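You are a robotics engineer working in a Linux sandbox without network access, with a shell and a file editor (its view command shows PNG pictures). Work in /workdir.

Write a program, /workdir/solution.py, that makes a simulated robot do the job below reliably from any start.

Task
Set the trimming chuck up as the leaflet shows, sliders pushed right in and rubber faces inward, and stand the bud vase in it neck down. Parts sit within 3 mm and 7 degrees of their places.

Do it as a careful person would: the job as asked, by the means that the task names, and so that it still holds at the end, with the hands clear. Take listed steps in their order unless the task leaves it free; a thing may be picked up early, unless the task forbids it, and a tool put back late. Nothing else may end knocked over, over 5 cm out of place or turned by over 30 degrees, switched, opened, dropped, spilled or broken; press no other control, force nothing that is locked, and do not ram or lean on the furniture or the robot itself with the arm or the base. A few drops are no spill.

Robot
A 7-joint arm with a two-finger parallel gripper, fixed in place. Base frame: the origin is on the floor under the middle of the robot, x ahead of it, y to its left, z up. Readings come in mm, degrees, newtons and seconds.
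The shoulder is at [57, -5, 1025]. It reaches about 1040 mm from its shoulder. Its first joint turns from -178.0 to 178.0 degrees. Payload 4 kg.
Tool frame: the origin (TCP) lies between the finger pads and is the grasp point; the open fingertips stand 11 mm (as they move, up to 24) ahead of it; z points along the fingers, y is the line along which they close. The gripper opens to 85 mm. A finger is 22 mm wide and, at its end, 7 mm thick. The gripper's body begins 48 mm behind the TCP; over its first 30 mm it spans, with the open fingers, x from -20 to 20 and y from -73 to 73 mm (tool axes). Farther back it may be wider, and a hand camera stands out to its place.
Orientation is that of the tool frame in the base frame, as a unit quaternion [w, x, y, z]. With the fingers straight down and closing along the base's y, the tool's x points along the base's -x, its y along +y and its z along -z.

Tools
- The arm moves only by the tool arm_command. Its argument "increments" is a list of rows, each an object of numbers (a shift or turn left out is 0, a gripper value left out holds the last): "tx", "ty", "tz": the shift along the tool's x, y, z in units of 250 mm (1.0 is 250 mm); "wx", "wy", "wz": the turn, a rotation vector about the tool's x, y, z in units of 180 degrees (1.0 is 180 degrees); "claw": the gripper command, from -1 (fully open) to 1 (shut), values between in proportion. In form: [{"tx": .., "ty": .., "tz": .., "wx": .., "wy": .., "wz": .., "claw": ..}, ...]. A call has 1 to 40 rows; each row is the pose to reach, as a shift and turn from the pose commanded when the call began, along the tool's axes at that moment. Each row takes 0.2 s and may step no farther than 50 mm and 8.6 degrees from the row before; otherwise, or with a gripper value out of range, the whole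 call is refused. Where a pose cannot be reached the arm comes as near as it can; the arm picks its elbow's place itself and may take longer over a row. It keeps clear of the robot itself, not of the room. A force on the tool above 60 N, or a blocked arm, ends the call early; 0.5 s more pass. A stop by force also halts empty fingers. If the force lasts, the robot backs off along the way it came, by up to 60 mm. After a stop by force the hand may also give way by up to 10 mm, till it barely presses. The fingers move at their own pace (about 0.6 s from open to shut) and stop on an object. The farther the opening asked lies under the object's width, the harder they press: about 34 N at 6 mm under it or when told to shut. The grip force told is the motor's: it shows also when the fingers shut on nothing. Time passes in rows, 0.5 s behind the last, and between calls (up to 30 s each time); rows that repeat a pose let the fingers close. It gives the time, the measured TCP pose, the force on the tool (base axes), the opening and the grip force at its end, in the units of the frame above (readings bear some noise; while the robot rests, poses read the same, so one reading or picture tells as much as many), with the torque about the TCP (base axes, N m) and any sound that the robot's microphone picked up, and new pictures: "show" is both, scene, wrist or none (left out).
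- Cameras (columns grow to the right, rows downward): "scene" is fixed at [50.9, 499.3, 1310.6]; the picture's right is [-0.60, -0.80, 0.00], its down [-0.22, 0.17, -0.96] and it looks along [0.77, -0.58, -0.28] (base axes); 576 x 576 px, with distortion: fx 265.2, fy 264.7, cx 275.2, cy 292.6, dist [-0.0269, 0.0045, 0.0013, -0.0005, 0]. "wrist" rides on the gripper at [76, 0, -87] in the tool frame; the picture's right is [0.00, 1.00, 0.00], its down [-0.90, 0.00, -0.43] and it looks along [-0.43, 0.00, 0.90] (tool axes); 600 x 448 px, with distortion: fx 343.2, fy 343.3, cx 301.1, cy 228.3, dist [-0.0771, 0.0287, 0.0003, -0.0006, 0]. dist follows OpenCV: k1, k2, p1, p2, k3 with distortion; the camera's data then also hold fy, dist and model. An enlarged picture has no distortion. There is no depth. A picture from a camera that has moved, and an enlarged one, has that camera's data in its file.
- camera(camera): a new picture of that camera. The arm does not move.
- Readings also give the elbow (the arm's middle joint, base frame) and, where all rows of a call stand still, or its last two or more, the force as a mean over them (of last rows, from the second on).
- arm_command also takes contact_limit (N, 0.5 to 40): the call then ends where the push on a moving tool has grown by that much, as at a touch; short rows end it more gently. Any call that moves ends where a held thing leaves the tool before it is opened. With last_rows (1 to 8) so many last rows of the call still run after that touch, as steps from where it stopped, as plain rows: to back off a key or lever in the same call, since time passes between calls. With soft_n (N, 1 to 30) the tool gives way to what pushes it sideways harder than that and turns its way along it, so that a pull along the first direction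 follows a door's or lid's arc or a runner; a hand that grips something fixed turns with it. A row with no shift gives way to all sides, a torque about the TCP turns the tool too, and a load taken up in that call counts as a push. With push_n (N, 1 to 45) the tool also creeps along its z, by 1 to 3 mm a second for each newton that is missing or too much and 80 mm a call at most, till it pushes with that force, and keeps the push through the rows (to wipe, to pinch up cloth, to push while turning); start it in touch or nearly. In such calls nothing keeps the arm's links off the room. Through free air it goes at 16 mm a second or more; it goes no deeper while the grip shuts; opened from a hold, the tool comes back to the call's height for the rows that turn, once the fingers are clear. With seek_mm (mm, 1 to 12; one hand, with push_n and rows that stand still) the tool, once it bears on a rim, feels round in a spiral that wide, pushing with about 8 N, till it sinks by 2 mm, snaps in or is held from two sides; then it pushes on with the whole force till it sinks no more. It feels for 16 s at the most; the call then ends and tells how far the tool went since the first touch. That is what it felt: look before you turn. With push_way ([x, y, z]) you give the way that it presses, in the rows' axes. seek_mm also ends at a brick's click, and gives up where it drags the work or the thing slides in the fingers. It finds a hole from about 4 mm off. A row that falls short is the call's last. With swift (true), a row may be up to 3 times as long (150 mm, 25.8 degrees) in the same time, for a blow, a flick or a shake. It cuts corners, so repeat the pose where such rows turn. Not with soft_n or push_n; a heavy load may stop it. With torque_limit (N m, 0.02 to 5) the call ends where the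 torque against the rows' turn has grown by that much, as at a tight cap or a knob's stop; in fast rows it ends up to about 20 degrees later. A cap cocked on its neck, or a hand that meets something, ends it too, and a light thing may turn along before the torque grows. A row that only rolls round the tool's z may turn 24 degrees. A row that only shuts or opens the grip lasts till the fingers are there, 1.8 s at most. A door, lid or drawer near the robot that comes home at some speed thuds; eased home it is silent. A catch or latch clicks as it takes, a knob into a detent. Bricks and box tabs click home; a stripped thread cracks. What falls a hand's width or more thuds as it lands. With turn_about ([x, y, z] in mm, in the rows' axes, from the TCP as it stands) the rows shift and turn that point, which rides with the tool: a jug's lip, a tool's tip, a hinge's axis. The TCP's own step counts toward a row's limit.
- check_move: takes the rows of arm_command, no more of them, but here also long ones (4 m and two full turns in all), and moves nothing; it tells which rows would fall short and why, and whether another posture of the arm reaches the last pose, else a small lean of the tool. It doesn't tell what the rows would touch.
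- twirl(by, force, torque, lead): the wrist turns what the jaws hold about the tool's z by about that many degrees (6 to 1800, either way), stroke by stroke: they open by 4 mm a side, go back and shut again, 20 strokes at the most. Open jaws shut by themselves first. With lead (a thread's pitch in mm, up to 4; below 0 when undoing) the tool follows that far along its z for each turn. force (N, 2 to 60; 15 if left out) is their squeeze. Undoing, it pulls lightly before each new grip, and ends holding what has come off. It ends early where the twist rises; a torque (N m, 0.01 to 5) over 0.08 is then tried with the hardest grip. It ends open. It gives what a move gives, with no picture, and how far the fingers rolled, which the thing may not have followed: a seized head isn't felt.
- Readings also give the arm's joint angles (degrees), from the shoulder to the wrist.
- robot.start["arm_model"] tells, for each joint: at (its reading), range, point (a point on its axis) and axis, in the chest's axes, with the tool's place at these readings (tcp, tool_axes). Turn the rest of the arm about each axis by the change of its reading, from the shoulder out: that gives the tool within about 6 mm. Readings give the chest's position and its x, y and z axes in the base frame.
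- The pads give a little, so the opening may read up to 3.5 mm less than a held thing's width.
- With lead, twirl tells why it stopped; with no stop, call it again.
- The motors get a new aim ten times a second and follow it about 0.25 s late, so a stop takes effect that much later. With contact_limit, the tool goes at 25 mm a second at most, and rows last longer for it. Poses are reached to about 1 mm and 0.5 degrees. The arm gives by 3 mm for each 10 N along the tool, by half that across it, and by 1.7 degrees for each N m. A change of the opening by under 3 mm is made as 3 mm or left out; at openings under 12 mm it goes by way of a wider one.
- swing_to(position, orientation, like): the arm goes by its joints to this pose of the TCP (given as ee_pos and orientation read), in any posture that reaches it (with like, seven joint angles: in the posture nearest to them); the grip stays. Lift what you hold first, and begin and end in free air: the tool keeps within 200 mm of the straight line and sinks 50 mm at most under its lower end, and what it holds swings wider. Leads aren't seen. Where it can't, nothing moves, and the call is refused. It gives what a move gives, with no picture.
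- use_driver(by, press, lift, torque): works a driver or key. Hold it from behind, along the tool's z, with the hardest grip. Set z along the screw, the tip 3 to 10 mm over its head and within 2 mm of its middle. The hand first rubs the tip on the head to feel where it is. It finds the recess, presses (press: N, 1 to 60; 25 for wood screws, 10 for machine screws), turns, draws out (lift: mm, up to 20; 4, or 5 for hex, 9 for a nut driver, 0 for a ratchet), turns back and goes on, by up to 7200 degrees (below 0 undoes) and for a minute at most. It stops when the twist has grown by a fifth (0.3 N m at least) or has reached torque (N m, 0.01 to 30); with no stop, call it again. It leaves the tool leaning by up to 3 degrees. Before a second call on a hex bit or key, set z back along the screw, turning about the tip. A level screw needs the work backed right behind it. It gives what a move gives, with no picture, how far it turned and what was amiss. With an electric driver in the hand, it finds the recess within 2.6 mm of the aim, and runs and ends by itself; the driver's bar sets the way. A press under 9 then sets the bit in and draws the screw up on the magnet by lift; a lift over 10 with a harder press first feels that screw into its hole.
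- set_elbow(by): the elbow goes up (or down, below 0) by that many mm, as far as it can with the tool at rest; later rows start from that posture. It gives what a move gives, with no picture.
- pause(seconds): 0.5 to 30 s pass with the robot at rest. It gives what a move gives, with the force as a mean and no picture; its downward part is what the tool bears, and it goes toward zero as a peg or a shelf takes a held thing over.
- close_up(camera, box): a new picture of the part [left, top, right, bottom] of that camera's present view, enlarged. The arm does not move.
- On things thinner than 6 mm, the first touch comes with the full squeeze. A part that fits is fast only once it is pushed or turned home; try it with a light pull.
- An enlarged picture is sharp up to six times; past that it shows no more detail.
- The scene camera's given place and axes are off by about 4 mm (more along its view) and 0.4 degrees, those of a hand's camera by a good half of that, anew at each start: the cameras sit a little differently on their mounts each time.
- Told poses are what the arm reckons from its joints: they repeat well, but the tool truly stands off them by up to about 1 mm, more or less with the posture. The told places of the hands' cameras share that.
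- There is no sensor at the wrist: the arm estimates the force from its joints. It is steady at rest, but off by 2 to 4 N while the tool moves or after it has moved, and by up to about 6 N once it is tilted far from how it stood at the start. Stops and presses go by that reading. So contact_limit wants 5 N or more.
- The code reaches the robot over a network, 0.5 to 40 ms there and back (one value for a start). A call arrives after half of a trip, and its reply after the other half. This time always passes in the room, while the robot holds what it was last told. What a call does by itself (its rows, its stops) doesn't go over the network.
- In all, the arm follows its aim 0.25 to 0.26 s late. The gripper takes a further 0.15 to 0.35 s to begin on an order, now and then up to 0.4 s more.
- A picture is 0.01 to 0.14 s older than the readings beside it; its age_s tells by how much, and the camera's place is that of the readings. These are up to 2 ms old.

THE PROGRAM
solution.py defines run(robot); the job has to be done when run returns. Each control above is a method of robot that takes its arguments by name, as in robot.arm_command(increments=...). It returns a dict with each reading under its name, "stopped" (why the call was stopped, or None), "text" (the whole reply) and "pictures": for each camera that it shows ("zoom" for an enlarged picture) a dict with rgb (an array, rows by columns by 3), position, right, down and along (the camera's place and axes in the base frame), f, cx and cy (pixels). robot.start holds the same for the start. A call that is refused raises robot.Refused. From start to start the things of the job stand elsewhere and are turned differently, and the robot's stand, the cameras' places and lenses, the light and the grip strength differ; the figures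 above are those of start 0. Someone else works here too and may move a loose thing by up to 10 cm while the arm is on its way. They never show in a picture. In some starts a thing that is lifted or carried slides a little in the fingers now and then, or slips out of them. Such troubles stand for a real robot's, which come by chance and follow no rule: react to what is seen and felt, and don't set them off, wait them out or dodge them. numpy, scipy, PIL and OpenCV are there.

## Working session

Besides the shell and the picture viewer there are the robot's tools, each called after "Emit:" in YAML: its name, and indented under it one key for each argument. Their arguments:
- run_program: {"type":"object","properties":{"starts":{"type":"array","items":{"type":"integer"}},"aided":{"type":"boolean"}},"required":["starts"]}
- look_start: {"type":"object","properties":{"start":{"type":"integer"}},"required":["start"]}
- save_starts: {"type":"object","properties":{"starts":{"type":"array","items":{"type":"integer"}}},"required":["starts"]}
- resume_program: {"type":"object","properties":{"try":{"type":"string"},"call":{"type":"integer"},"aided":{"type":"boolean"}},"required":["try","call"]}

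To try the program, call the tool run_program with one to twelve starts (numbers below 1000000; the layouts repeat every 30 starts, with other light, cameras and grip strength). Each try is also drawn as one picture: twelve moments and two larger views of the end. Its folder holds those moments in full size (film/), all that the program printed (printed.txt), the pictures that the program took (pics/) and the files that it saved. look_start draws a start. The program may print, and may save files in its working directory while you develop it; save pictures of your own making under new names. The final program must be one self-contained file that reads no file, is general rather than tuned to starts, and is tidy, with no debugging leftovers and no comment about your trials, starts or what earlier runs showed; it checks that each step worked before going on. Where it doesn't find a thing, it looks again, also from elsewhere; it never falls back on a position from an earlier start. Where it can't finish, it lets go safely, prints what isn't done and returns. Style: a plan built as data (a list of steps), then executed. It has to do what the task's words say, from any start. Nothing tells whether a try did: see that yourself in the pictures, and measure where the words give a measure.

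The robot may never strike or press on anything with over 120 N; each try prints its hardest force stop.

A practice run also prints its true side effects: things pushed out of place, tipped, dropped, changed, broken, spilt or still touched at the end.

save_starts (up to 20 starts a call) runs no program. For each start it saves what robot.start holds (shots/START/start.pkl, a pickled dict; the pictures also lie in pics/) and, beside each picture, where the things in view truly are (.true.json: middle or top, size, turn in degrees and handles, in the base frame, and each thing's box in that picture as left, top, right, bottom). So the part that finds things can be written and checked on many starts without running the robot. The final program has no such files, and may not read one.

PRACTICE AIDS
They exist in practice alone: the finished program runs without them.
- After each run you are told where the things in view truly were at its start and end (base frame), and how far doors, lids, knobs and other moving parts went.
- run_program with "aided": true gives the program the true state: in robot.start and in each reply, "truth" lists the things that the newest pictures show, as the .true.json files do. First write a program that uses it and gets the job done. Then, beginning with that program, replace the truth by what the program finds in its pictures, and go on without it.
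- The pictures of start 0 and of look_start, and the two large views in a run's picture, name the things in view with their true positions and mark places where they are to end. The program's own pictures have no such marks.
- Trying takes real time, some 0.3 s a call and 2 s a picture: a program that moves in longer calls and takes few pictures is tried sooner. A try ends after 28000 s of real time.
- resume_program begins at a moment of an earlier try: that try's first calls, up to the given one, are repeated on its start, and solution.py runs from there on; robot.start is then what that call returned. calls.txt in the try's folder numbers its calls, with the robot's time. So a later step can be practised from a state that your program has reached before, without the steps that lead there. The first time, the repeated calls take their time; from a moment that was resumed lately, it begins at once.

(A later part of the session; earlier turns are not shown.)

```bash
    print(d[-2:],'z%.1f'%job.level,*map(err,job.things()),job.wider,len(job.fitted),'t%.0f'%(time.time()-t0))
    H=job.space().tight-job.level; im=cv2.applyColorMap(np.clip(H*1.6,0,255).astype(np.uint8),cv2.COLORMAP_TURBO); im[job.bare&(H<1)]=(60,90,60)
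    for o in T:
        if o['name'] in NAMES: continue
        a,b,_=np.array(o['size'])/2; P=apply(shift(*o['centre'])@turn(z=o['yaw']),[(x,y,0) for x,y in rectangle(a,b)])
        cv2.polylines(im,[cells(P).astype(np.int32)],True,(255,255,255))
    cv2.imwrite('/tmp/m%s.png'%d[-2:],im[40:520,60:420])
    out=[]
    for shape,slot in list(product((SLIDER,ROD,JAW),job.slots()))+[(VASE,0)]:
        place=seat(shape,slot)@shift(42*(shape is SLIDER))
        for _ in range(3):
            try: m=job.choose(Thing(shape,job.plate.pose@place))
            except Trouble as e: out.append(str(e)); break
            job.loose=[o for o in job.loose if o in job.things(m.thing)]
            c=job.space().site_cost(m.thing.pose@m.grasp.pose,m.grasp.width,55)+m.grasp.cost
            out.append('%s%d:%.0f/%.1f%s'%(shape.name[0],m.grasp.width,np.degrees(np.arccos(np.clip(-m.grasp.pose[2,2],-1,1))),c,'P'*(m.park is not None)))
            if m.park is None: break
            job.loose.append(m.park)
        job.fitted[shape,slot]=seat(shape,slot)
    print('    ',*out,'t%.0f'%(time.time()-t0))
EOF
export OMP_NUM_THREADS=1; (python3 t4.py 0 6 > /tmp/o1 2>&1 & sleep 1; python3 t4.py 6 12 > /tmp/o2 2>&1; wait); cat /tmp/o1 /tmp/o2; python3 mont.py ../pics/a.png 6 /tmp/m??.png
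```

```text
31 z739.6 p1.3/0 b1.3/0 r1.1/0 r1.3/0 r1.4/0 s1.2/1 s0.4/1 s0.9/2 j1.4/0 j0.7/1 j1.1/0 v1.3/1 False 0 t14
     s20:0/0.0 s20:0/0.0 s20:0/0.9 r10:0/0.0 r10:0/0.0 r10:0/0.0 j22:0/0.0 j22:0/0.0 no jaw can be reached v56:0/0.0 t18
36 z739.6 p0.8/0 b0.8/0 r0.8/0 r0.8/0 r1.0/0 s1.2/1 s0.7/1 s0.9/2 j0.6/0 j0.5/1 j0.9/0 v0.8/6 False 0 t17
     s20:0/0.3 s20:0/1.4 s20:30/1.4 r10:0/0.0 r10:0/0.0 r10:0/0.0 j22:0/0.0 j22:15/0.4 j22:0/1.0 v56:0/0.0 t21
37 z739.6 p1.7/0 b1.1/0 r1.8/0 r1.1/0 r1.4/0 s1.2/2 s0.5/0 s1.3/1 j1.1/1 j1.1/0 j0.6/1 v6.5/4 False 0 t21
     s20:0/0.0 s20:0/0.0 s20:0/0.3 r10:0/0.0 r10:0/0.0 r10:0/0.0 j22:0/0.0 j22:0/0.1 j22:0/1.3 v56:0/0.0 t26
45 z739.7 p0.6/0 b0.9/0 r0.5/0 r0.9/0 r0.5/0 s1.3/1 s1.1/1 s1.3/1 j0.9/3 j1.2/0 j1.0/1 v6.3/7 False 0 t19
     s20:15/0.7 s20:0/0.0 s20:15/0.7 r10:0/0.0 r10:0/0.0 r10:0/0.0 j22:0/0.6 j22:0/0.0 j38:30/2.0 v56:0/0.0 t25
46 z740.5 p0.7/0 b0.8/0 r0.8/0 r0.8/0 r0.5/0 s0.8/0 s0.5/1 s0.9/1 j1.0/0 j0.6/1 j0.5/1 v0.8/3 False 0 t22
     s20:15/0.7 s20:15/0.8 s32:45/4.0 r10:15/0.4 r10:15/0.5 r10:0/0.0 j22:15/0.7 j22:15/0.9 j38:30/2.2P j22:15/0.4 v56:15/0.4 t28
48 z739.6 p1.0/0 b1.6/0 r1.3/0 r1.6/0 s1.5/0 s1.8/1 s1.9/0 j2.2/0 j1.7/1 j2.1/1 v1.4/7 True 0 t41
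     s20:0/0.0 s20:0/0.3 s20:15/1.4 r10:0/0.0 r10:0/0.0 no loose rod is in sight j22:0/0.0 j22:0/0.0 j22:15/1.3 v56:0/0.0 t44
49 z739.9 p0.7/0 b0.6/0 r0.8/0 r0.6/0 r0.2/0 s0.8/1 s0.3/0 s0.6/1 j0.6/0 j0.8/0 j1.0/1 v0.4/1 False 0 t13
     s20:0/0.0 s20:0/0.0 s20:0/0.5 r10:0/0.0 r10:0/0.0 r10:0/0.0 j22:0/0.0 j22:0/0.4 j22:0/0.0 v56:0/0.0 t16
50 z739.3 p0.9/1 b0.8/0 r1.1/0 r0.8/0 r1.0/0 s1.1/0 s0.8/2 s1.0/0 j1.3/0 j0.7/1 j0.8/3 v0.9/2 False 0 t16
     s20:0/0.0 s20:0/0.0 s20:0/1.0 r10:0/0.0 r10:0/0.0 r10:0/0.0 j22:0/0.0 j22:0/0.0 j22:0/0.0 v56:0/0.0 t20
53 z739.8 p0.8/0 b1.0/0 r1.5/0 r1.0/0 r1.5/0 s1.5/0 s1.5/1 s1.3/0 j1.2/1 j0.9/0 j1.4/0 v1.1/5 False 0 t18
     s20:0/0.0 s20:0/0.0 s20:0/0.0 r10:0/0.0 r10:0/0.0 r10:0/0.0 j22:0/0.0 j22:0/0.0 j38:15/1.6 v56:15/0.4 t22
58 z738.9 p1.7/0 b1.4/0 r1.4/0 r1.4/0 r1.4/0 s1.5/1 s1.6/0 s1.2/0 j1.4/1 j1.7/1 j1.7/1 v1.5/6 False 0 t19
     s20:0/0.0 s20:0/0.0 s20:15/1.0 r10:0/0.0 r10:0/0.0 r10:0/0.0 j22:0/0.0 j22:0/0.1 no jaw can be reached v56:15/0.4 t26
60 z739.1 p1.1/0 b0.9/0 r1.2/0 r0.9/0 r1.2/0 s1.4/2 s1.3/2 s1.2/0 j0.9/0 j1.3/0 j1.3/0 v0.9/3 False 0 t22
     s20:15/0.7 s20:15/0.7 s32:45/3.0 r10:15/0.4 r10:0/0.0 r10:0/0.0 j22:15/0.8 j22:0/0.0 j38:15/1.6 v56:0/0.3 t27
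89 z739.3 p1.3/1 b1.5/0 r1.5/0 r1.5/0 r1.5/0 s0.9/2 s1.2/1 s1.2/1 j1.0/0 j1.0/0 j1.4/2 v1.5/4 False 0 t21
     s20:0/0.0 s20:0/0.0 s20:0/0.0 r10:0/0.0 r10:0/0.0 r10:0/0.0 j22:0/0.0 j22:0/0.4 j22:15/1.2 v56:0/0.0 t27
```

View /workdir/pics/a.png

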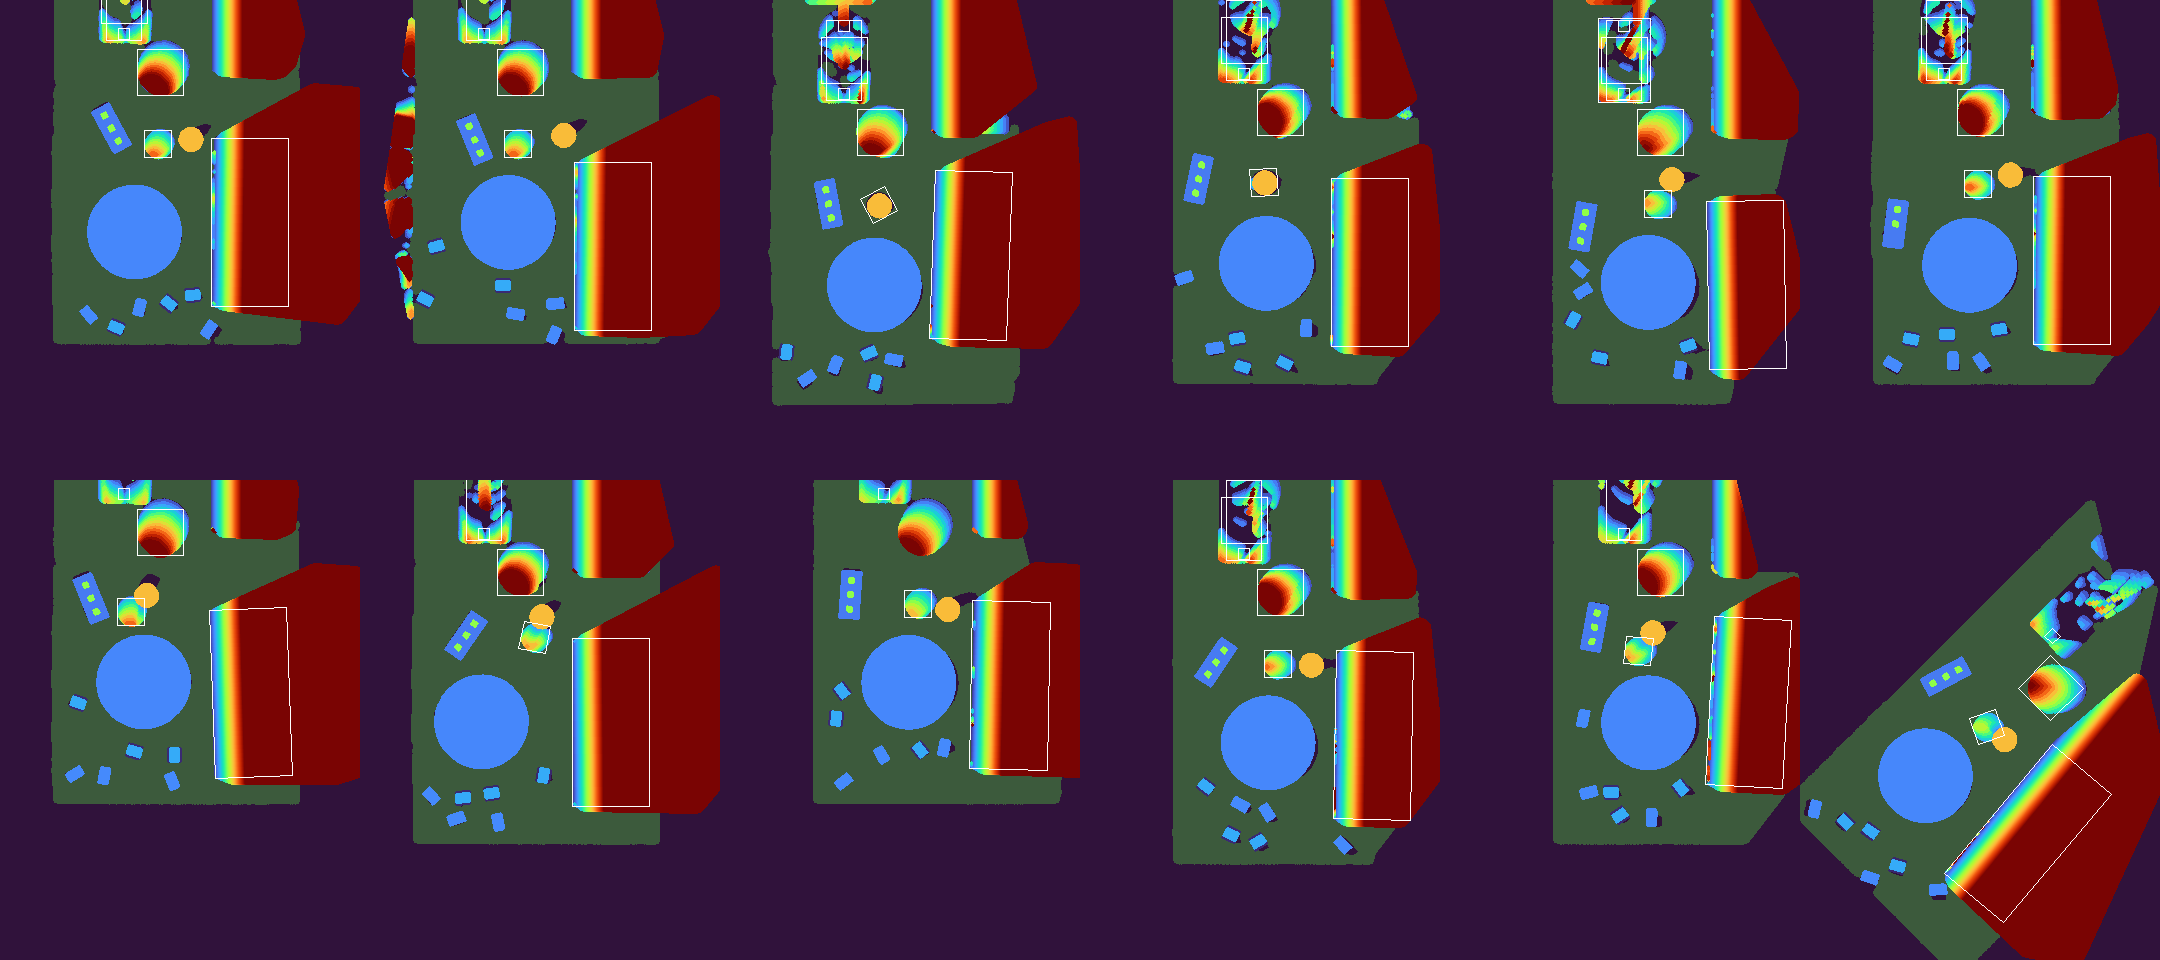

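```bash
cd /workdir; ls; wc -l dev/src/*; cat dev/build.py dev/log.py; cat dev/src/1_frames.py dev/src/2_shapes.py
```

```text
dev
pics
runs
shots
solution.py
start0
truth.txt
   67 dev/src/1_frames.py
  213 dev/src/2_shapes.py
  224 dev/src/3_vision.py
  196 dev/src/4_finders.py
   61 dev/src/5_reach.py
  110 dev/src/6_planner.py
   72 dev/src/7_arm.py
  424 dev/src/8_job.py
 1367 total
import glob,sys,os
D=os.path.dirname(os.path.abspath(__file__))
def source(): return ''.join(open(f).read() for f in sorted(glob.glob(D+'/src/[1-9]_*.py'))).rstrip()+'\n'
if __name__=='__main__':
    s=source()
    if 'final' not in sys.argv: s+=open(D+'/log.py').read()
    open(D+'/../solution.py','w').write(s); print(len(s.split('\n')),'lines')

# ---- development wrapper (not part of the final program)
import pickle as _pk, traceback as _tb
_TR = []
def trace(*a):
    def f(x):
        if isinstance(x, np.ndarray): return '[' + ' '.join('%.1f' % v for v in x.ravel()) + ']'
        return '%.2f' % x if isinstance(x, (float, np.floating)) else str(x)
    if not _TR: _TR.append(open('trace.txt', 'w'))
    _TR[0].write('%3d ' % _ROBOT.n + ' '.join(map(f, a)) + '\n'); _TR[0].flush()
class _Log:
    n = -1
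    def __init__(s, robot):
        s._r = robot; s.start = robot.start; s.Refused = robot.Refused; s.f = open('log.pkl', 'wb'); s.last = robot.start
        s._put('start', {}, robot.start)
    def _put(s, name, kw, r):
        r = dict(r); s.last = r; s.n += 1
        if r.get('pictures'):
            r['pictures'] = {k: {**p, 'rgb': cv2.imencode('.png', p['rgb'])[1]} for k, p in r['pictures'].items()}
        _pk.dump((name, kw, r), s.f); s.f.flush()
    def __getattr__(s, name):
        def call(**kw):
            r = getattr(s._r, name)(**kw); s._put(name, kw, r); return r
        return call
_run = run
def run(robot):
    global _ROBOT
    _ROBOT = _Log(robot)
    _run(_ROBOT)
"""Sets up the trimming chuck (sliders, rods, jaws) and stands the bud vase in it, neck down.

Lengths are in mm and angles in degrees. A pose is a 4 x 4 matrix, in the base frame unless said.
The wrist camera finds the parts by fitting their shapes to its pictures; PLAN, at the end of the
file, lists the steps.
"""
from dataclasses import dataclass
from functools import cached_property, lru_cache
from itertools import product

import cv2
import numpy as np
from numpy.linalg import inv, norm
from scipy import ndimage
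from scipy.spatial import ConvexHull
from scipy.spatial.transform import Rotation


class Trouble(Exception):
    """A step did not go as it should."""


# ---------------------------------------------------------------------------------------- poses

def frame(rotation=np.eye(3), origin=(0, 0, 0)):
    pose = np.eye(4)
    pose[:3, :3], pose[:3, 3] = rotation, origin
    return pose


def shift(x=0.0, y=0.0, z=0.0):
    return frame(origin=(x, y, z))


def spin(vector):
    return frame(cv2.Rodrigues(np.radians(np.asarray(vector, float)))[0])


def turn(x=0.0, y=0.0, z=0.0):
    return spin((x, y, z))


def twist(six):
    return shift(*six[:3]) @ spin(six[3:6])


def rotvec(pose):
    return Rotation.from_matrix(pose[:3, :3]).as_rotvec(degrees=True)


def apply(pose, points):
    return np.asarray(points, float) @ pose[:3, :3].T + pose[:3, 3]


def wrap(angle):
    return (angle + 180) % 360 - 180


def heading(vector):
    return np.degrees(np.arctan2(vector[1], vector[0]))


def apart(a, b):
    """The distance and the angle between two poses."""
    return norm(a[:3, 3] - b[:3, 3]), norm(rotvec(inv(a) @ b))


# --------------------------------------------------------------------------------------- shapes

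def box(x0, x1, y0, y1, z0, z1):
    return np.array(list(product((x0, x1), (y0, y1), (z0, z1))), float)


def rectangle(a, b, x=0.0):
    return [(x + a, b), (x - a, b), (x - a, -b), (x + a, -b)]


def arc(radius, angles):
    return [(radius * np.cos(a), radius * np.sin(a)) for a in np.radians(angles)]


def prism(corners, z0, z1):
    return np.array([(x, y, z) for x, y in corners for z in (z0, z1)], float)


def chain(corners, z, trim=0.0):
    """The edges from corner to corner at one height, each shortened at both ends."""
    points = np.array([(x, y, z) for x, y in corners], float)
    ways = [(b - a) / norm(b - a) for a, b in zip(points, points[1:])]
    return [(a + trim * way, b - trim * way) for a, b, way in zip(points, points[1:], ways)]


def ring(corners, z, trim=0.0):
    return chain(corners + corners[:1], z, trim)


def posts(corners, z0, z1):
    return [((x, y, z0), (x, y, z1)) for x, y in corners]


def half_spaces(corners):
    return np.unique(ConvexHull(corners).equations.round(6), axis=0)


def yaws(count):
    return [turn(z=360 * k / count) for k in range(count)]


class Shape:
    """A rigid thing: convex pieces with their colours, and the edges that a picture shows of it.

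    likes: turns after which it looks the same; rests: turns in which it can lie on a flat top;
    holds: (closing direction about z, width there, point between the pads, bites beyond it).
    """

    def __init__(self, name, pieces, edges, solids=None, likes=None, rests=(), holds=(), spacing=1.5):
        self.name, self.pieces, self.holds = name, pieces, holds
        self.solids = [half_spaces(s) for s in solids or [corners for corners, _ in pieces]]
        self.corners = np.vstack([corners for corners, _ in pieces])
        self.middle = (self.corners.min(0) + self.corners.max(0)) / 2
        self.radius = norm(self.corners - self.middle, axis=1).max()
        self.colour = pieces[0][1]
        self.likes = [shift(*self.middle) @ like @ shift(*-self.middle) for like in likes or [np.eye(4)]]
        self.rests = [self.laid(rest) for rest in [np.eye(4), *rests]]
        points, tangents = [], []
        for a, b in np.array(edges, float):
            count = max(1, round(norm(b - a) / spacing))
            points += [a + (b - a) * (0.08 + 0.84 * (k + 0.5) / count) for k in range(count)]
            tangents += [(b - a) / norm(b - a)] * count
        self.points, self.tangents = np.array(points), np.array(tangents)

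    def laid(self, rotation):
        """The pose with this turn in which the thing lies on the plane z = 0, over the origin."""
        pose = rotation @ shift(*-self.middle)
        return shift(z=-apply(pose, self.corners)[:, 2].min()) @ pose

    def outline(self, eye):
        """Points on the edges that may show from eye, and the edges' directions there."""
        return self.points, self.tangents


class Round(Shape):
    """A thing turned about z, given by its profile of (radius, height)."""

    def __init__(self, name, profile, waist, colour, **rest):
        around = np.arange(0, 360, 15)
        pieces = [(np.array([(x, y, z) for r, z in part for x, y in arc(r, around)]), colour)
                  for part in (profile[waist:], profile[:waist + 1])]
        super().__init__(name, pieces, ring(arc(profile[-1][0], np.arange(0, 360, 6)), profile[-1][1]), **rest)
        radii, heights = np.array(profile, float).T
        self.heights = np.arange(0.5, heights[-1], 1.0)
        self.radii = ndimage.gaussian_filter1d(np.interp(self.heights, heights, radii), 1.0, mode='nearest')
        self.solids = [half_spaces(pieces[0][0] * (0.97, 0.97, 1))]

    def outline(self, eye):
        slope = np.gradient(self.radii, self.heights)
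        cosine = (self.radii - slope * (self.heights - eye[2])) / max(norm(eye[:2]), 1e-6)
        seen = abs(cosine) < 1
        points, tangents = [self.points], [self.tangents]
        for side in (1, -1):
            angle = np.radians(heading(eye)) + side * np.arccos(cosine[seen])
            outward = np.c_[np.cos(angle), np.sin(angle)]
            points.append(np.c_[outward * self.radii[seen, None], self.heights[seen]])
            along = np.cross(np.c_[outward, -slope[seen]], points[-1] - eye)
            tangents.append(along / norm(along, axis=1, keepdims=True))
        return np.vstack(points), np.vstack(tangents)


PLATE_RADIUS, HUB_TOP, SLOT_FLOOR = 115.0, 27.0, 12.2
SLOT_MOUTH, SLOT_HOME = 98.0, 56.0            # a slider's distance from the plate's middle
ROD_FOOT, JAW_FOOT, JAW_HOLE = 28.2, 82.2, 8.0
BLOCK_HOLES = [shift(x, 0, 6) for x in (-36, 0, 36)]


def make_plate():
    hub = arc(40 / np.cos(np.pi / 6), np.arange(30, 390, 60))
    rim = arc(114.45, np.linspace(9, 111, 35))
    edges, solids = ring(hub, HUB_TOP), [prism(hub, 0, HUB_TOP)]
    slot = chain(rim, 25.25) + chain(arc(114.7, np.linspace(-7, 7, 6)), 12.5)
    walls = [prism(rim[::3] + [rim[-1], (113, 15.8), (9.1, 15.8), (-42.8, 105.8)], 0, 25)]
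    for side in (1, -1):
        for x0, y0, x1, y1, z in ((40, 11.1, 73, 11.1, 26.5), (40, 18.6, 78, 18.6, 26.8), (78, 15.1, 78, 18.6, 26.8),
                                  (78, 15.8, 113, 15.8, 25), (78, 15.8, 113, 15.8, 12.8)):
            slot += chain([(x0, side * y0), (x1, side * y1)], z)
        walls.append(box(40, 73, side * 11.1, side * 18.6, 22, 26.6))
    for third in yaws(3):
        edges += [apply(third, edge) for edge in slot]
        solids += [apply(third, wall) for wall in walls]
    disc = prism(arc(PLATE_RADIUS, np.arange(0, 360, 10)), 0, HUB_TOP)
    return Shape('plate', [(disc, 'grey')], edges, solids, likes=yaws(3), spacing=3.0)


def make_slider():
    edges = (ring(rectangle(15.2, 9.2), 36, 1.5) + ring(rectangle(16, 15), 5, 3) + ring(rectangle(16, 15), 0, 3)
             + ring(rectangle(6.9, 6.9), 36) + ring(rectangle(5.3, 5.3), 34.5) + posts(rectangle(15.6, 9.6), 7, 34))
    foot = box(-16, 16, -15, 15, 0, 5)
    solids = [foot, box(-15.4, 15.4, -9.4, 9.4, 0, 33.5)]
    for side in (1, -1):
        solids += [box(side * 6.3, side * 15.4, -9.4, 9.4, 0, 36), box(-15.4, 15.4, side * 6.3, side * 9.4, 0, 36)]
    return Shape('slider', [(box(-16, 16, -10, 10, 0, 36), 'blue'), (foot, 'blue')], edges, solids, likes=yaws(2),
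                 rests=[turn(y=90), turn(x=99.2), turn(x=180)],
                 holds=[(0, 20, (0, 0, 26), (7, 3, -1)), (90, 32, (0, 0, 26), (7, 3, -1))])


def make_rod():
    edges = ring(rectangle(4.3, 4.3), 70) + ring(rectangle(4.3, 4.3), 0) + posts(rectangle(5, 5), 2, 68)
    return Shape('rod', [(box(-5, 5, -5, 5, 0, 70), 'steel')], edges, [box(-5, 5, -5, 5, 1, 69)],
                 likes=[yaw @ end for end in (np.eye(4), turn(x=180)) for yaw in yaws(4)], rests=[turn(y=90)],
                 holds=[(0, 10, (0, 0, 56), (10, 6, 2, -3, -7))])


def make_jaw():
    body = rectangle(16.75, 11, 2.25)
    rubber = np.vstack([box(-19, -14.5, -10.5, 10.5, 0, 20), [(-14.5, 10.5, 28), (-14.5, -10.5, 28)]])
    edges = (ring(rectangle(16.3, 10.55, 2.25), 27.65) + ring(body, 0) + posts(body, 1, 27)
             + ring(rectangle(6.9, 6.9, JAW_HOLE), 0) + posts([(-19, 10.5), (-19, -10.5)], 0, 20)
             + chain([(-19, 10.5), (-19, -10.5)], 0) + chain([(-19, 10.5), (-19, -10.5)], 20))
    pieces = [(prism(body, 0, 28), 'orange'), (rubber, 'dark')]
    return Shape('jaw', pieces, edges, [prism(body, 0, 27.5), rubber],
                 rests=[turn(x=90), turn(x=-90), turn(x=180), turn(y=90), turn(y=-90)],
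                 holds=[(0, 22, (3, 0, 14), (7, 3, -1)), (90, 38, (0, 0, 14), (7, 3, -1))])


def make_block():
    edges = ring(rectangle(57.5, 23), 24, 4) + ring(rectangle(57.5, 23), 0, 4)
    for hole in BLOCK_HOLES:
        edges += ring(rectangle(6.7, 6.7, hole[0, 3]), 24)
    return Shape('block', [(box(-57.5, 57.5, -23, 23, 0, 24), 'wood')], edges, likes=yaws(2), spacing=2.5)


def make_vase():
    profile = [(13, 0), (14.5, 1.5), (14.5, 3), (12, 8), (11.5, 24), (13.5, 30), (24, 47), (28, 55), (28, 97),
               (25.5, 103), (22.5, 106)]
    return Round('vase', profile, 4, 'pale', likes=yaws(24), rests=[turn(y=90)],
                 holds=[(0, 56, (0, 0, 93), (6, 3)), (0, 56, (0, 0, 76), (12,))])


PLATE, SLIDER, ROD, JAW, BLOCK, VASE = make_plate(), make_slider(), make_rod(), make_jaw(), make_block(), make_vase()


def seat(shape, slot):
    """Where a part belongs, in the plate's frame."""
    along = {SLIDER: shift(SLOT_HOME, 0, SLOT_FLOOR), ROD: shift(SLOT_HOME, 0, ROD_FOOT),
             JAW: shift(SLOT_HOME - JAW_HOLE, 0, JAW_FOOT), VASE: shift(z=HUB_TOP)}
    return turn(z=120 * slot) @ along[shape]


def fingertip(gap):
    """How far the fingertips stand ahead of the TCP."""
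    return min(24.0, 11 + 57.15 * (np.sqrt(1 - (gap / 114.3 - 0.096) ** 2) - 0.76))


def finger_boxes(gap):
    """Pads, backings and knuckles, in the tool frame."""
    tip, half = fingertip(gap), gap / 2
    return [box(-x, x, side * (half + y0), side * (half + y1), tip - z0, tip - z1) for side in (1, -1)
            for x, y0, y1, z0, z1 in ((11, 0, 7.5, 38, 0), (8, 7, 14, 38, 6), (15, 1, 31, 56, 33))]


def palm_boxes(gap):
    """Links, body, camera and wrist, in the tool frame."""
    wide = 54 + gap / 4
    return [box(-20, 20, -wide, wide, -100, -48), box(-45, 45, -48, 48, -330, -98), box(-52, -27, -20, 20, -120, -76),
            box(35, 102, -26, 26, -129, -76), box(35, 81, -50, 50, -167, -135)]


@dataclass(eq=False)
class Thing:
    shape: Shape
    pose: np.ndarray

    @property
    def middle(self):
        return apply(self.pose, self.shape.middle)

    @property
    def upright(self):
        return self.pose[2, 2] > 0.97
```

```bash
cd /workdir; cat dev/src/3_vision.py dev/src/4_finders.py
```

```text
# --------------------------------------------------------------------------------------- vision

TABLE_COLOUR = np.array([135, 175, 135], np.float32)


def picture_pose(picture):
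    axes = np.column_stack([picture['right'], picture['down'], picture['along']])
    return frame(Rotation.from_matrix(axes).as_matrix(), picture['position'])


def hidden(eye, points, solids):
    """Which points lie behind one of the convex solids, as seen from eye."""
    result = np.zeros(len(points), bool)
    for planes in solids:
        start, rate = planes[:, :3] @ eye + planes[:, 3] + 0.25, (points - eye) @ planes[:, :3].T
        crossing = -start / np.where(rate == 0, 1e-12, rate)
        enters, leaves = np.where(rate < 0, crossing, 0).max(1), np.where(rate >= 0, crossing, 1).min(1)
        result |= np.maximum(enters, 0) < np.minimum(leaves, 1)
    return result


def fill(image, pixels, value):
    """Paints the convex hull of some points."""
    cv2.fillConvexPoly(image, cv2.convexHull(np.clip(pixels * 16, -1e5, 1e5).round().astype(np.int32)), value, shift=4)


def disc(radius):
    return cv2.getStructuringElement(cv2.MORPH_ELLIPSE, (2 * round(radius) + 1,) * 2)


class Camera:
    """What is known of the wrist camera: its told mount, the error of that, and its colour cast."""

    def __init__(self, mount):
        self.mount, self.offset, self.gain = mount, np.eye(4), np.ones(3, np.float32)

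    def balance(self, views):
        """Takes the green table top as the measure of colour and brightness."""
        pixels = np.vstack([view.rgb[::4, ::4].reshape(-1, 3) for view in views])
        hue, saturation, value = cv2.cvtColor(pixels[None], cv2.COLOR_RGB2HSV)[0].T
        green = pixels[(hue > 70) & (hue < 170) & (saturation > 0.1) & (value > 60)]
        if len(green) < 500:
            raise Trouble('the table is not in sight')
        self.gain = TABLE_COLOUR / np.median(green, axis=0)


class View:
    """One wrist picture, freed of distortion, with the hand's pose and opening at that time."""

    def __init__(self, picture, tool, gap, camera):
        self.focal = np.array([picture['f'], picture.get('fy', picture['f'])], float)
        self.centre = np.array([picture['cx'], picture['cy']], float)
        rgb = np.ascontiguousarray(picture['rgb'])
        if 'dist' in picture:
            lens = np.vstack([np.c_[np.diag(self.focal), self.centre], (0, 0, 1)])
            rgb = cv2.undistort(rgb, lens, np.array(picture['dist'], float))
        self.rgb = cv2.GaussianBlur(rgb.astype(np.float32), (0, 0), 0.7)
        self.size = np.array(rgb.shape[1::-1])
        self.told, self.tool, self.gap, self.camera = picture_pose(picture), tool, gap, camera

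    @property
    def pose(self):
        return self.told @ self.camera.offset

    def project(self, points):
        """The pixels of points, and how many mm a pixel spans there."""
        pose = self.pose
        seen = (points - pose[:3, 3]) @ pose[:3, :3]
        depth = np.maximum(seen[:, 2], 1.0)
        return seen[:, :2] / depth[:, None] * self.focal + self.centre, depth / self.focal[0]

    @cached_property
    def masks(self):
        rgb = cv2.GaussianBlur(self.rgb, (0, 0), 0.7) * self.camera.gain
        hue, saturation, value = cv2.split(cv2.cvtColor(rgb, cv2.COLOR_RGB2HSV))
        red, green, blue = cv2.split(rgb)
        table = (green - np.maximum(red, blue) > 0.115 * green) & (saturation < 0.6) & (value > 20)
        return {'green': table,
                'blue': (hue > 195) & (hue < 240) & (saturation > 0.45) & (value > 35),
                'orange': (hue > 8) & (hue < 39) & (saturation > 0.42) & (value > 60),
                'wood': (hue > 39) & (hue < 68) & (saturation > 0.25) & (saturation < 0.66) & (value > 70),
                'pale': (hue > 52) & (hue < 115) & (saturation > 0.06) & (saturation < 0.36) & (value > 60) & ~table,
                'steel': ~table,
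                'dark': value < 62}

    @cached_property
    def hand(self):
        return [half_spaces(corners) for corners in finger_boxes(self.gap) + palm_boxes(self.gap)[:1]]

    @cached_property
    def open(self):
        """The pixels that the hand leaves free."""
        free = np.ones(self.rgb.shape[:2], np.uint8)
        for corners in finger_boxes(self.gap) + palm_boxes(self.gap)[:1]:
            fill(free, self.project(apply(self.tool, corners))[0], 0)
        return cv2.erode(free, disc(3)) > 0

    def cover(self, things):
        """The pixels that these things take up."""
        image = np.zeros(self.rgb.shape[:2], np.uint8)
        for thing in things:
            for corners, _ in thing.shape.pieces:
                fill(image, self.project(apply(thing.pose, corners))[0], 1)
        return image

    def visible(self, shape, pose, others):
        """The edge points of a shape that this picture can show, and the edges' directions there."""
        eye = self.pose[:3, 3]
        points, tangents = shape.outline(apply(inv(pose), eye))
        pixels, _ = self.project(apply(pose, points))
        keep = np.flatnonzero(((pixels > 4) & (pixels < self.size - 5)).all(1))
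        for place, solids in [(pose, shape.solids), (self.tool, self.hand)] + [(o.pose, o.shape.solids) for o in others]:
            into = inv(place)
            keep = keep[~hidden(apply(into, eye), apply(into @ pose, points[keep]), solids)]
        return points[keep], tangents[keep]

    def edges_near(self, points, tangents, reach):
        """For each point the best edge within reach mm: its pixel, its normal and its strength."""
        pixels, scale = self.project(points)
        along = self.project(points + 0.5 * tangents)[0] - pixels
        along /= np.maximum(norm(along, axis=1, keepdims=True), 1e-9)
        normal = along[:, ::-1] * (1, -1)
        span = int(np.clip(round(reach / np.median(scale)), 2, 30))
        steps = np.arange(-span - 1, span + 1.01, 0.5)
        profile = 0
        for side in range(-2, 3):
            line = ((pixels + side * along)[:, None] + normal[:, None] * steps[:, None]).astype(np.float32)
            profile = profile + cv2.remap(self.rgb, line, None, cv2.INTER_CUBIC, borderMode=cv2.BORDER_REPLICATE) / 5
        slope, steps = norm(profile[:, 2:] - profile[:, :-2], axis=2), steps[1:-1]
        peak = (slope[:, 1:-1] >= slope[:, :-2]) & (slope[:, 1:-1] > slope[:, 2:])
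        merit = peak * np.minimum(slope[:, 1:-1], 30) * np.exp(-0.5 * (steps[1:-1] / span) ** 2)
        best = merit.argmax(1) + 1
        before, top, after = (slope[np.arange(len(best)), best + k] for k in (-1, 0, 1))
        offset = steps[best] + np.clip(0.25 * (before - after) / np.minimum(before - 2 * top + after, -1e-6), -0.5, 0.5)
        return pixels + normal * offset[:, None], normal, top * (merit.max(1) > 0)


def support(views, shape, pose, others=()):
    """The share of a shape's visible outline along which the pictures do show an edge."""
    hits, count = 0, 0
    for view in views:
        points, tangents = view.visible(shape, pose, others)
        if len(points):
            points = apply(pose, points)
            found, _, strength = view.edges_near(points, tangents @ pose[:3, :3].T, 0.8)
            pixels, scale = view.project(points)
            hits += (np.clip((strength - 2) / 5, 0, 1) * (norm(found - pixels, axis=1) < np.maximum(1, 0.6 / scale))).sum()
            count += len(points)
    return hits / max(count, 15)


def align(views, shape, placed, spread, reaches, others=()):
    """Finds the numbers x for which the shape at placed(x, view's index) best meets the edges seen.

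    spread tells how far from zero each number is likely to be; reaches are the search widths, in mm.
    """
    spread = np.asarray(spread, float)
    x = np.zeros(len(spread))
    for reach in reaches:
        matches = []
        for k, view in enumerate(views):
            pose = placed(x, k)
            points, tangents = view.visible(shape, pose, others)
            if len(points):
                found, normal, strength = view.edges_near(apply(pose, points), tangents @ pose[:3, :3].T, reach)
                scale, sure = view.project(apply(pose, points))[1], strength > 4
                weight = scale / np.maximum(0.5, scale)
                matches.append((k, points[sure], found[sure], (normal * weight[:, None])[sure], weight[sure], scale[sure]))
        if not matches:
            break

        def misses(x):
            return np.concatenate([((views[k].project(apply(placed(x, k), points))[0] - found) * normal).sum(1)
                                   for k, points, found, normal, _, _ in matches])

        tolerance = np.concatenate([weight * np.maximum(0.5, reach / 4 / scale) for *_, weight, scale in matches])
        for _ in range(2):
            miss = misses(x)
            slopes = np.column_stack([(misses(x + nudge) - miss) / 1e-3 for nudge in 1e-3 * np.eye(len(x))])
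            step = np.zeros(len(x))
            for _ in range(4):
                trust = 1 / (1 + ((miss + slopes @ step) / tolerance) ** 2)
                step = -np.linalg.solve(slopes.T @ (slopes * trust[:, None]) + np.diag(spread ** -2.0),
                                        slopes.T @ (trust * miss) + x / spread ** 2)
            x = x + step
    return x


ON_TOP = (20, 20, 0.01, 0.01, 0.01, 20)        # the spread of a thing that stands on a known level


def refine(views, thing, reaches, others=(), spread=ON_TOP, axes=np.eye(4)):
    """The thing as fitted to the edges seen; it may shift along and turn about the given axes."""
    pivot = frame(axes[:3, :3], thing.middle)
    rest = inv(pivot) @ thing.pose
    x = align(views, thing.shape, lambda x, _: pivot @ twist(x) @ rest, spread, reaches, others)
    return Thing(thing.shape, pivot @ twist(x) @ rest)


def overlap(views, thing, ignored=None):
    """How well the thing's silhouette agrees with the patches of its colours, from 0 to 1."""
    shared, joint = 0, 0
    pieces = [(apply(thing.pose, corners), colour) for corners, colour in thing.shape.pieces]
    for k, view in enumerate(views):
        eye = view.pose[:3, 3]
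        drawn = [(*view.project(corners), colour) for corners, colour in
                 sorted(pieces, key=lambda piece: -norm(piece[0].mean(0) - eye))]
        pixels, band = np.vstack([pixels for pixels, _, _ in drawn]), max(2.0, 5 / drawn[0][1][0])
        low = np.clip(pixels.min(0) - band, 0, view.size).astype(int)
        high = np.clip(pixels.max(0) + band + 1, 0, view.size).astype(int)
        if (high - low).min() < 4:
            continue
        window = np.s_[low[1]:high[1], low[0]:high[0]]
        labels = np.zeros((high - low)[::-1], np.uint8)
        for pixels, _, colour in drawn:
            fill(labels, pixels - low, 1 if colour == thing.shape.colour else 2)
        free = view.open[window] if ignored is None else view.open[window] & ~ignored[k][window]
        own = view.masks[thing.shape.colour][window]
        near = cv2.dilate(labels, np.ones((2 * int(band) + 1,) * 2, np.uint8)) > 0
        shared += np.count_nonzero(free & np.where(labels == 1, own, (labels == 2) & view.masks['dark'][window]))
        joint += np.count_nonzero(free & ((labels > 0) | (own & near)))
    return shared / max(joint, 200)


# -------------------------------------------------------------------------------------- finding

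CELL, GRID_CORNER, GRID_SIZE = 2.5, np.array([50.0, -600.0]), (440, 580)      # a raster seen from above


def cells(points):
    return (np.asarray(points)[..., :2] - GRID_CORNER) / CELL


def cell_place(row, column):
    return GRID_CORNER + CELL * np.array([column, row])


def from_above(views, masks, height):
    """For each cell of a level plane: the share of the views in which it is masked, and their count."""
    total, seen = np.zeros(GRID_SIZE[::-1], np.float32), np.zeros(GRID_SIZE[::-1], np.float32)
    plane = np.array([(CELL, 0, GRID_CORNER[0]), (0, CELL, GRID_CORNER[1]), (0, 0, height), (0, 0, 1)])
    for view, mask in zip(views, masks):
        onto = np.vstack([np.c_[np.diag(view.focal), view.centre], (0, 0, 1)]) @ (inv(view.pose) @ plane)[:3]
        for layer, image in ((total, mask & view.open), (seen, view.open)):
            layer += cv2.warpPerspective(image.astype(np.float32), onto, GRID_SIZE,
                                         flags=cv2.INTER_LINEAR | cv2.WARP_INVERSE_MAP)
    return total / np.maximum(seen, 0.5), seen


def colour_from_above(views, colour, height):
    return from_above(views, [view.masks[colour] for view in views], height)[0]


def ring_mean(image, inner, outer):
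    span = np.arange(-int(outer / CELL), int(outer / CELL) + 1) * CELL
    radius = np.hypot(*np.meshgrid(span, span))
    kernel = ((radius >= inner) & (radius <= outer)).astype(np.float32)
    return cv2.filter2D(image, -1, kernel / kernel.sum(), borderType=cv2.BORDER_CONSTANT)


def find_plate(views, levels):
    """The plate, a disc with a dark hub, on a table at about one of the levels; None if it isn't seen."""
    best = (0, None)
    for level in levels:
        green, dark = (colour_from_above(views, colour, level + HUB_TOP) for colour in ('green', 'dark'))
        likeness = (np.minimum(ring_mean(green, 120, 136), 0.7) * 2 - 2 * ring_mean(green * (1 - dark), 45, 110)
                    + ring_mean(dark, 0, 38) - ring_mean(dark, 48, 110))
        if likeness.max() > best[0]:
            best = likeness.max(), shift(*cell_place(*np.unravel_index(likeness.argmax(), likeness.shape)), level)
    if best[0] < 1:
        return None
    spread = (20, 20, 20 if len(levels) > 1 else 0.01, 0.01, 0.01, 20)
    fits = [refine(views, Thing(PLATE, best[1] @ turn(z=yaw)), (9, 5, 3), spread=spread) for yaw in range(0, 120, 15)]
    plate = refine(views, max(fits, key=lambda fit: support(views, PLATE, fit.pose)), (3, 2), spread=spread)
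    return plate if support(views, PLATE, plate.pose) > 0.3 else None


def calibrate(views, plate):
    """Corrects the camera's mount from views of the plate from several sides; returns the plate."""
    def placed(x, k):
        eye = views[k].pose
        return (eye @ inv(twist(x[4:10])) @ shift(*x[10 + 3 * k:13 + 3 * k]) @ inv(eye)
                @ plate.pose @ shift(*x[:3]) @ turn(z=x[3]))

    x = align(views, PLATE, placed, [20] * 4 + [1.5] * 3 + [0.2] * 3 + [0.3] * 3 * len(views), (6, 4, 2, 1.5, 1))
    views[0].camera.offset = views[0].camera.offset @ twist(x[4:10])
    return Thing(PLATE, plate.pose @ shift(*x[:3]) @ turn(z=x[3]))


def table_top(views, plate):
    """The cells in which bare table is seen, and those of the whole top with what stands on it."""
    share, seen = from_above(views, [view.masks['green'] for view in views], plate.pose[2, 3])
    bare = cv2.morphologyEx((share * seen > 0.6).astype(np.uint8), cv2.MORPH_OPEN, disc(4))
    top = bare.copy()
    fill(top, cells(apply(plate.pose, PLATE.corners)), 1)
    labels, _ = ndimage.label(top)
    top = (labels == labels[tuple(cells(plate.middle).astype(int)[::-1])]).astype(np.uint8)
    top = ndimage.binary_fill_holes(cv2.morphologyEx(top, cv2.MORPH_CLOSE, disc(40 / CELL)))
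    return (bare > 0) & top, top


def climb(views, thing, ignored):
    """Slides and turns a thing on its level till its silhouette agrees best."""
    best = overlap(views, thing, ignored), thing
    for size in (4, 4, 2, 1):
        for move in (shift(x=size), shift(y=size), turn(z=2.5 * size)):
            for way in (move, inv(move)):
                for _ in range(4):
                    pivot = shift(*best[1].middle)
                    moved = Thing(thing.shape, pivot @ way @ inv(pivot) @ best[1].pose)
                    score = overlap(views, moved, ignored)
                    if score <= best[0]:
                        break
                    best = score, moved
    return best


def facing(views, point):
    """The views that have the point in free sight."""
    chosen = []
    for view in views:
        pixel = view.project(point[None])[0][0].round().astype(int)
        if (pixel > 5).all() and (pixel < view.size - 5).all() and view.open[pixel[1], pixel[0]]:
            chosen.append(view)
    return chosen


def recognise(views, shape, spot, rests, others):
    """The best pose of a shape that lies about at the spot in one of the rests, with its score."""
    views = facing(views, spot + (0, 0, shape.middle[2] if rests[0] is shape.rests[0] else 10))
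    if not views:
        return 0, None
    ignored = [view.cover([o for o in others if o.shape.colour == shape.colour]) > 0 for view in views]
    found = []
    for rest in rests:
        turns = yaws(1 if shape is VASE and rest is shape.rests[0] else 24)
        guesses = [Thing(shape, shift(*spot) @ yaw @ rest) for yaw in turns]
        scores = np.array([overlap(views, guess, ignored) for guess in guesses])
        peaks = np.flatnonzero((scores >= np.roll(scores, 1)) & (scores >= np.roll(scores, -1)))
        for k in sorted(peaks, key=lambda k: -scores[k])[:4]:
            if scores[k] > 0.25:
                found.append(climb(views, guesses[k], ignored))
    best = 0, None
    for score, thing in found:
        if score > max(score for score, _ in found) - 0.12:
            thing = refine(views, thing, (3, 1.5), others)
            score = (2 * overlap(views, thing, ignored) + support(views, shape, thing.pose, others)) / 3
            best = max(best, (score, thing), key=lambda pair: pair[0])
    return best


def spots(views, shape, height, region, others, count):
    """The places in the region where the shape's colour gathers at this height, the likeliest first."""
    masks = [view.masks[shape.colour] & (view.cover(others) == 0) for view in views]
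    share = from_above(views, masks, height)[0]
    size = np.sort(np.ptp(shape.corners, axis=0))[0] / 2
    likeness = cv2.GaussianBlur(share, (0, 0), max(0.6 * size, 6) / CELL) - ring_mean(share, shape.radius + 5, shape.radius + 20)
    peaks = np.argwhere((likeness == ndimage.maximum_filter(likeness, int(30 / CELL))) & (likeness > 0.2) & region)
    return [cell_place(*peak) for peak in sorted(peaks, key=lambda peak: -likeness[tuple(peak)])[:count]]


def find_loose(views, shape, count, plate, region, others):
    """Up to count things of a shape that lie about, on the table or on the plate."""
    level, found = plate.pose[2, 3], []
    for rests in (shape.rests[:1], shape.rests[1:]):
        if len(found) >= count or not rests:
            break
        height = level + np.mean([apply(rest, shape.corners)[:, 2].max() for rest in rests]) * 0.7
        scored = []
        for spot in spots(views, shape, height, region, others + found, count + 3):
            under = 25.0 * (norm(spot - plate.middle[:2]) < PLATE_RADIUS)
            scored.append(recognise(views, shape, np.r_[spot, level + under], shape.rests, others + found))
        for score, thing in sorted(scored, key=lambda pair: -pair[0]):
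            if score > 0.68 and len(found) < count and all(norm(thing.middle - o.middle) > 0.8 * shape.radius for o in found):
                found.append(thing)
    return found


def leaflet_heights(views, level, top):
    """How high the leaflets rise: they stand at the edge of the free table and lean away from it."""
    heights = np.zeros(top.shape, np.float32)
    pale = ((colour_from_above(views, 'pale', level) > 0.5) & ~top).astype(np.uint8)
    pale = cv2.morphologyEx(cv2.morphologyEx(pale, cv2.MORPH_OPEN, disc(2)), cv2.MORPH_CLOSE, disc(8))
    columns, rows = np.meshgrid(*map(np.arange, GRID_SIZE))
    beside = cv2.dilate(top.astype(np.uint8), disc(6))
    for outline in cv2.findContours(pale, cv2.RETR_EXTERNAL, cv2.CHAIN_APPROX_SIMPLE)[0]:
        hull = cv2.convexHull(outline)
        if cv2.contourArea(hull) * CELL ** 2 < 5000:
            continue
        corners = cv2.approxPolyDP(hull, 2.0, True)[:, 0].astype(float)
        feet = []
        for a, b in zip(corners, np.roll(corners, -1, 0)):
            inward = (b - a)[::-1] * (1, -1) / norm(b - a)
            inward *= np.sign(inward @ (corners.mean(0) - a))
            away = (a + b) / 2 - cells(SHOULDER)
            touch = beside[tuple(np.linspace(a, b, 20).astype(int).T[::-1])].mean()
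            feet.append((norm(b - a) * touch * max(0.0, inward @ away / norm(away)) ** 2, a, inward))
        merit, a, inward = max(feet, key=lambda foot: foot[0])
        if merit > 10:
            area = np.zeros(top.shape, np.uint8)
            fill(area, corners, 1)
            behind = ((columns - a[0]) * inward[0] + (rows - a[1]) * inward[1]) * CELL
            heights = np.maximum(heights, cv2.dilate(area, disc(6)) * (behind > -4) * np.clip(16 + 2 * behind, 0, 280))
    return heights.astype(np.float32)


def other_heights(views, level, top, known):
    """How high the things that are not part of the job may be: as far as no view sees past them."""
    clear = [view.masks['green'] | (cv2.dilate(view.cover(known), disc(3)) > 0) for view in views]
    standing = np.zeros(top.shape, np.uint8)
    fill(standing, np.argwhere(top)[:, ::-1].astype(float), 1)
    heights = np.zeros(top.shape, np.float32)
    for height in range(5, 170, 10):
        share, seen = from_above(views, clear, level + height)
        standing &= (share * seen < 0.6) & (seen > 0.5)
        standing = cv2.morphologyEx(standing, cv2.MORPH_OPEN, disc(1 if height > 5 else 2))
        heights[standing > 0] = height + 10
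    return heights
```

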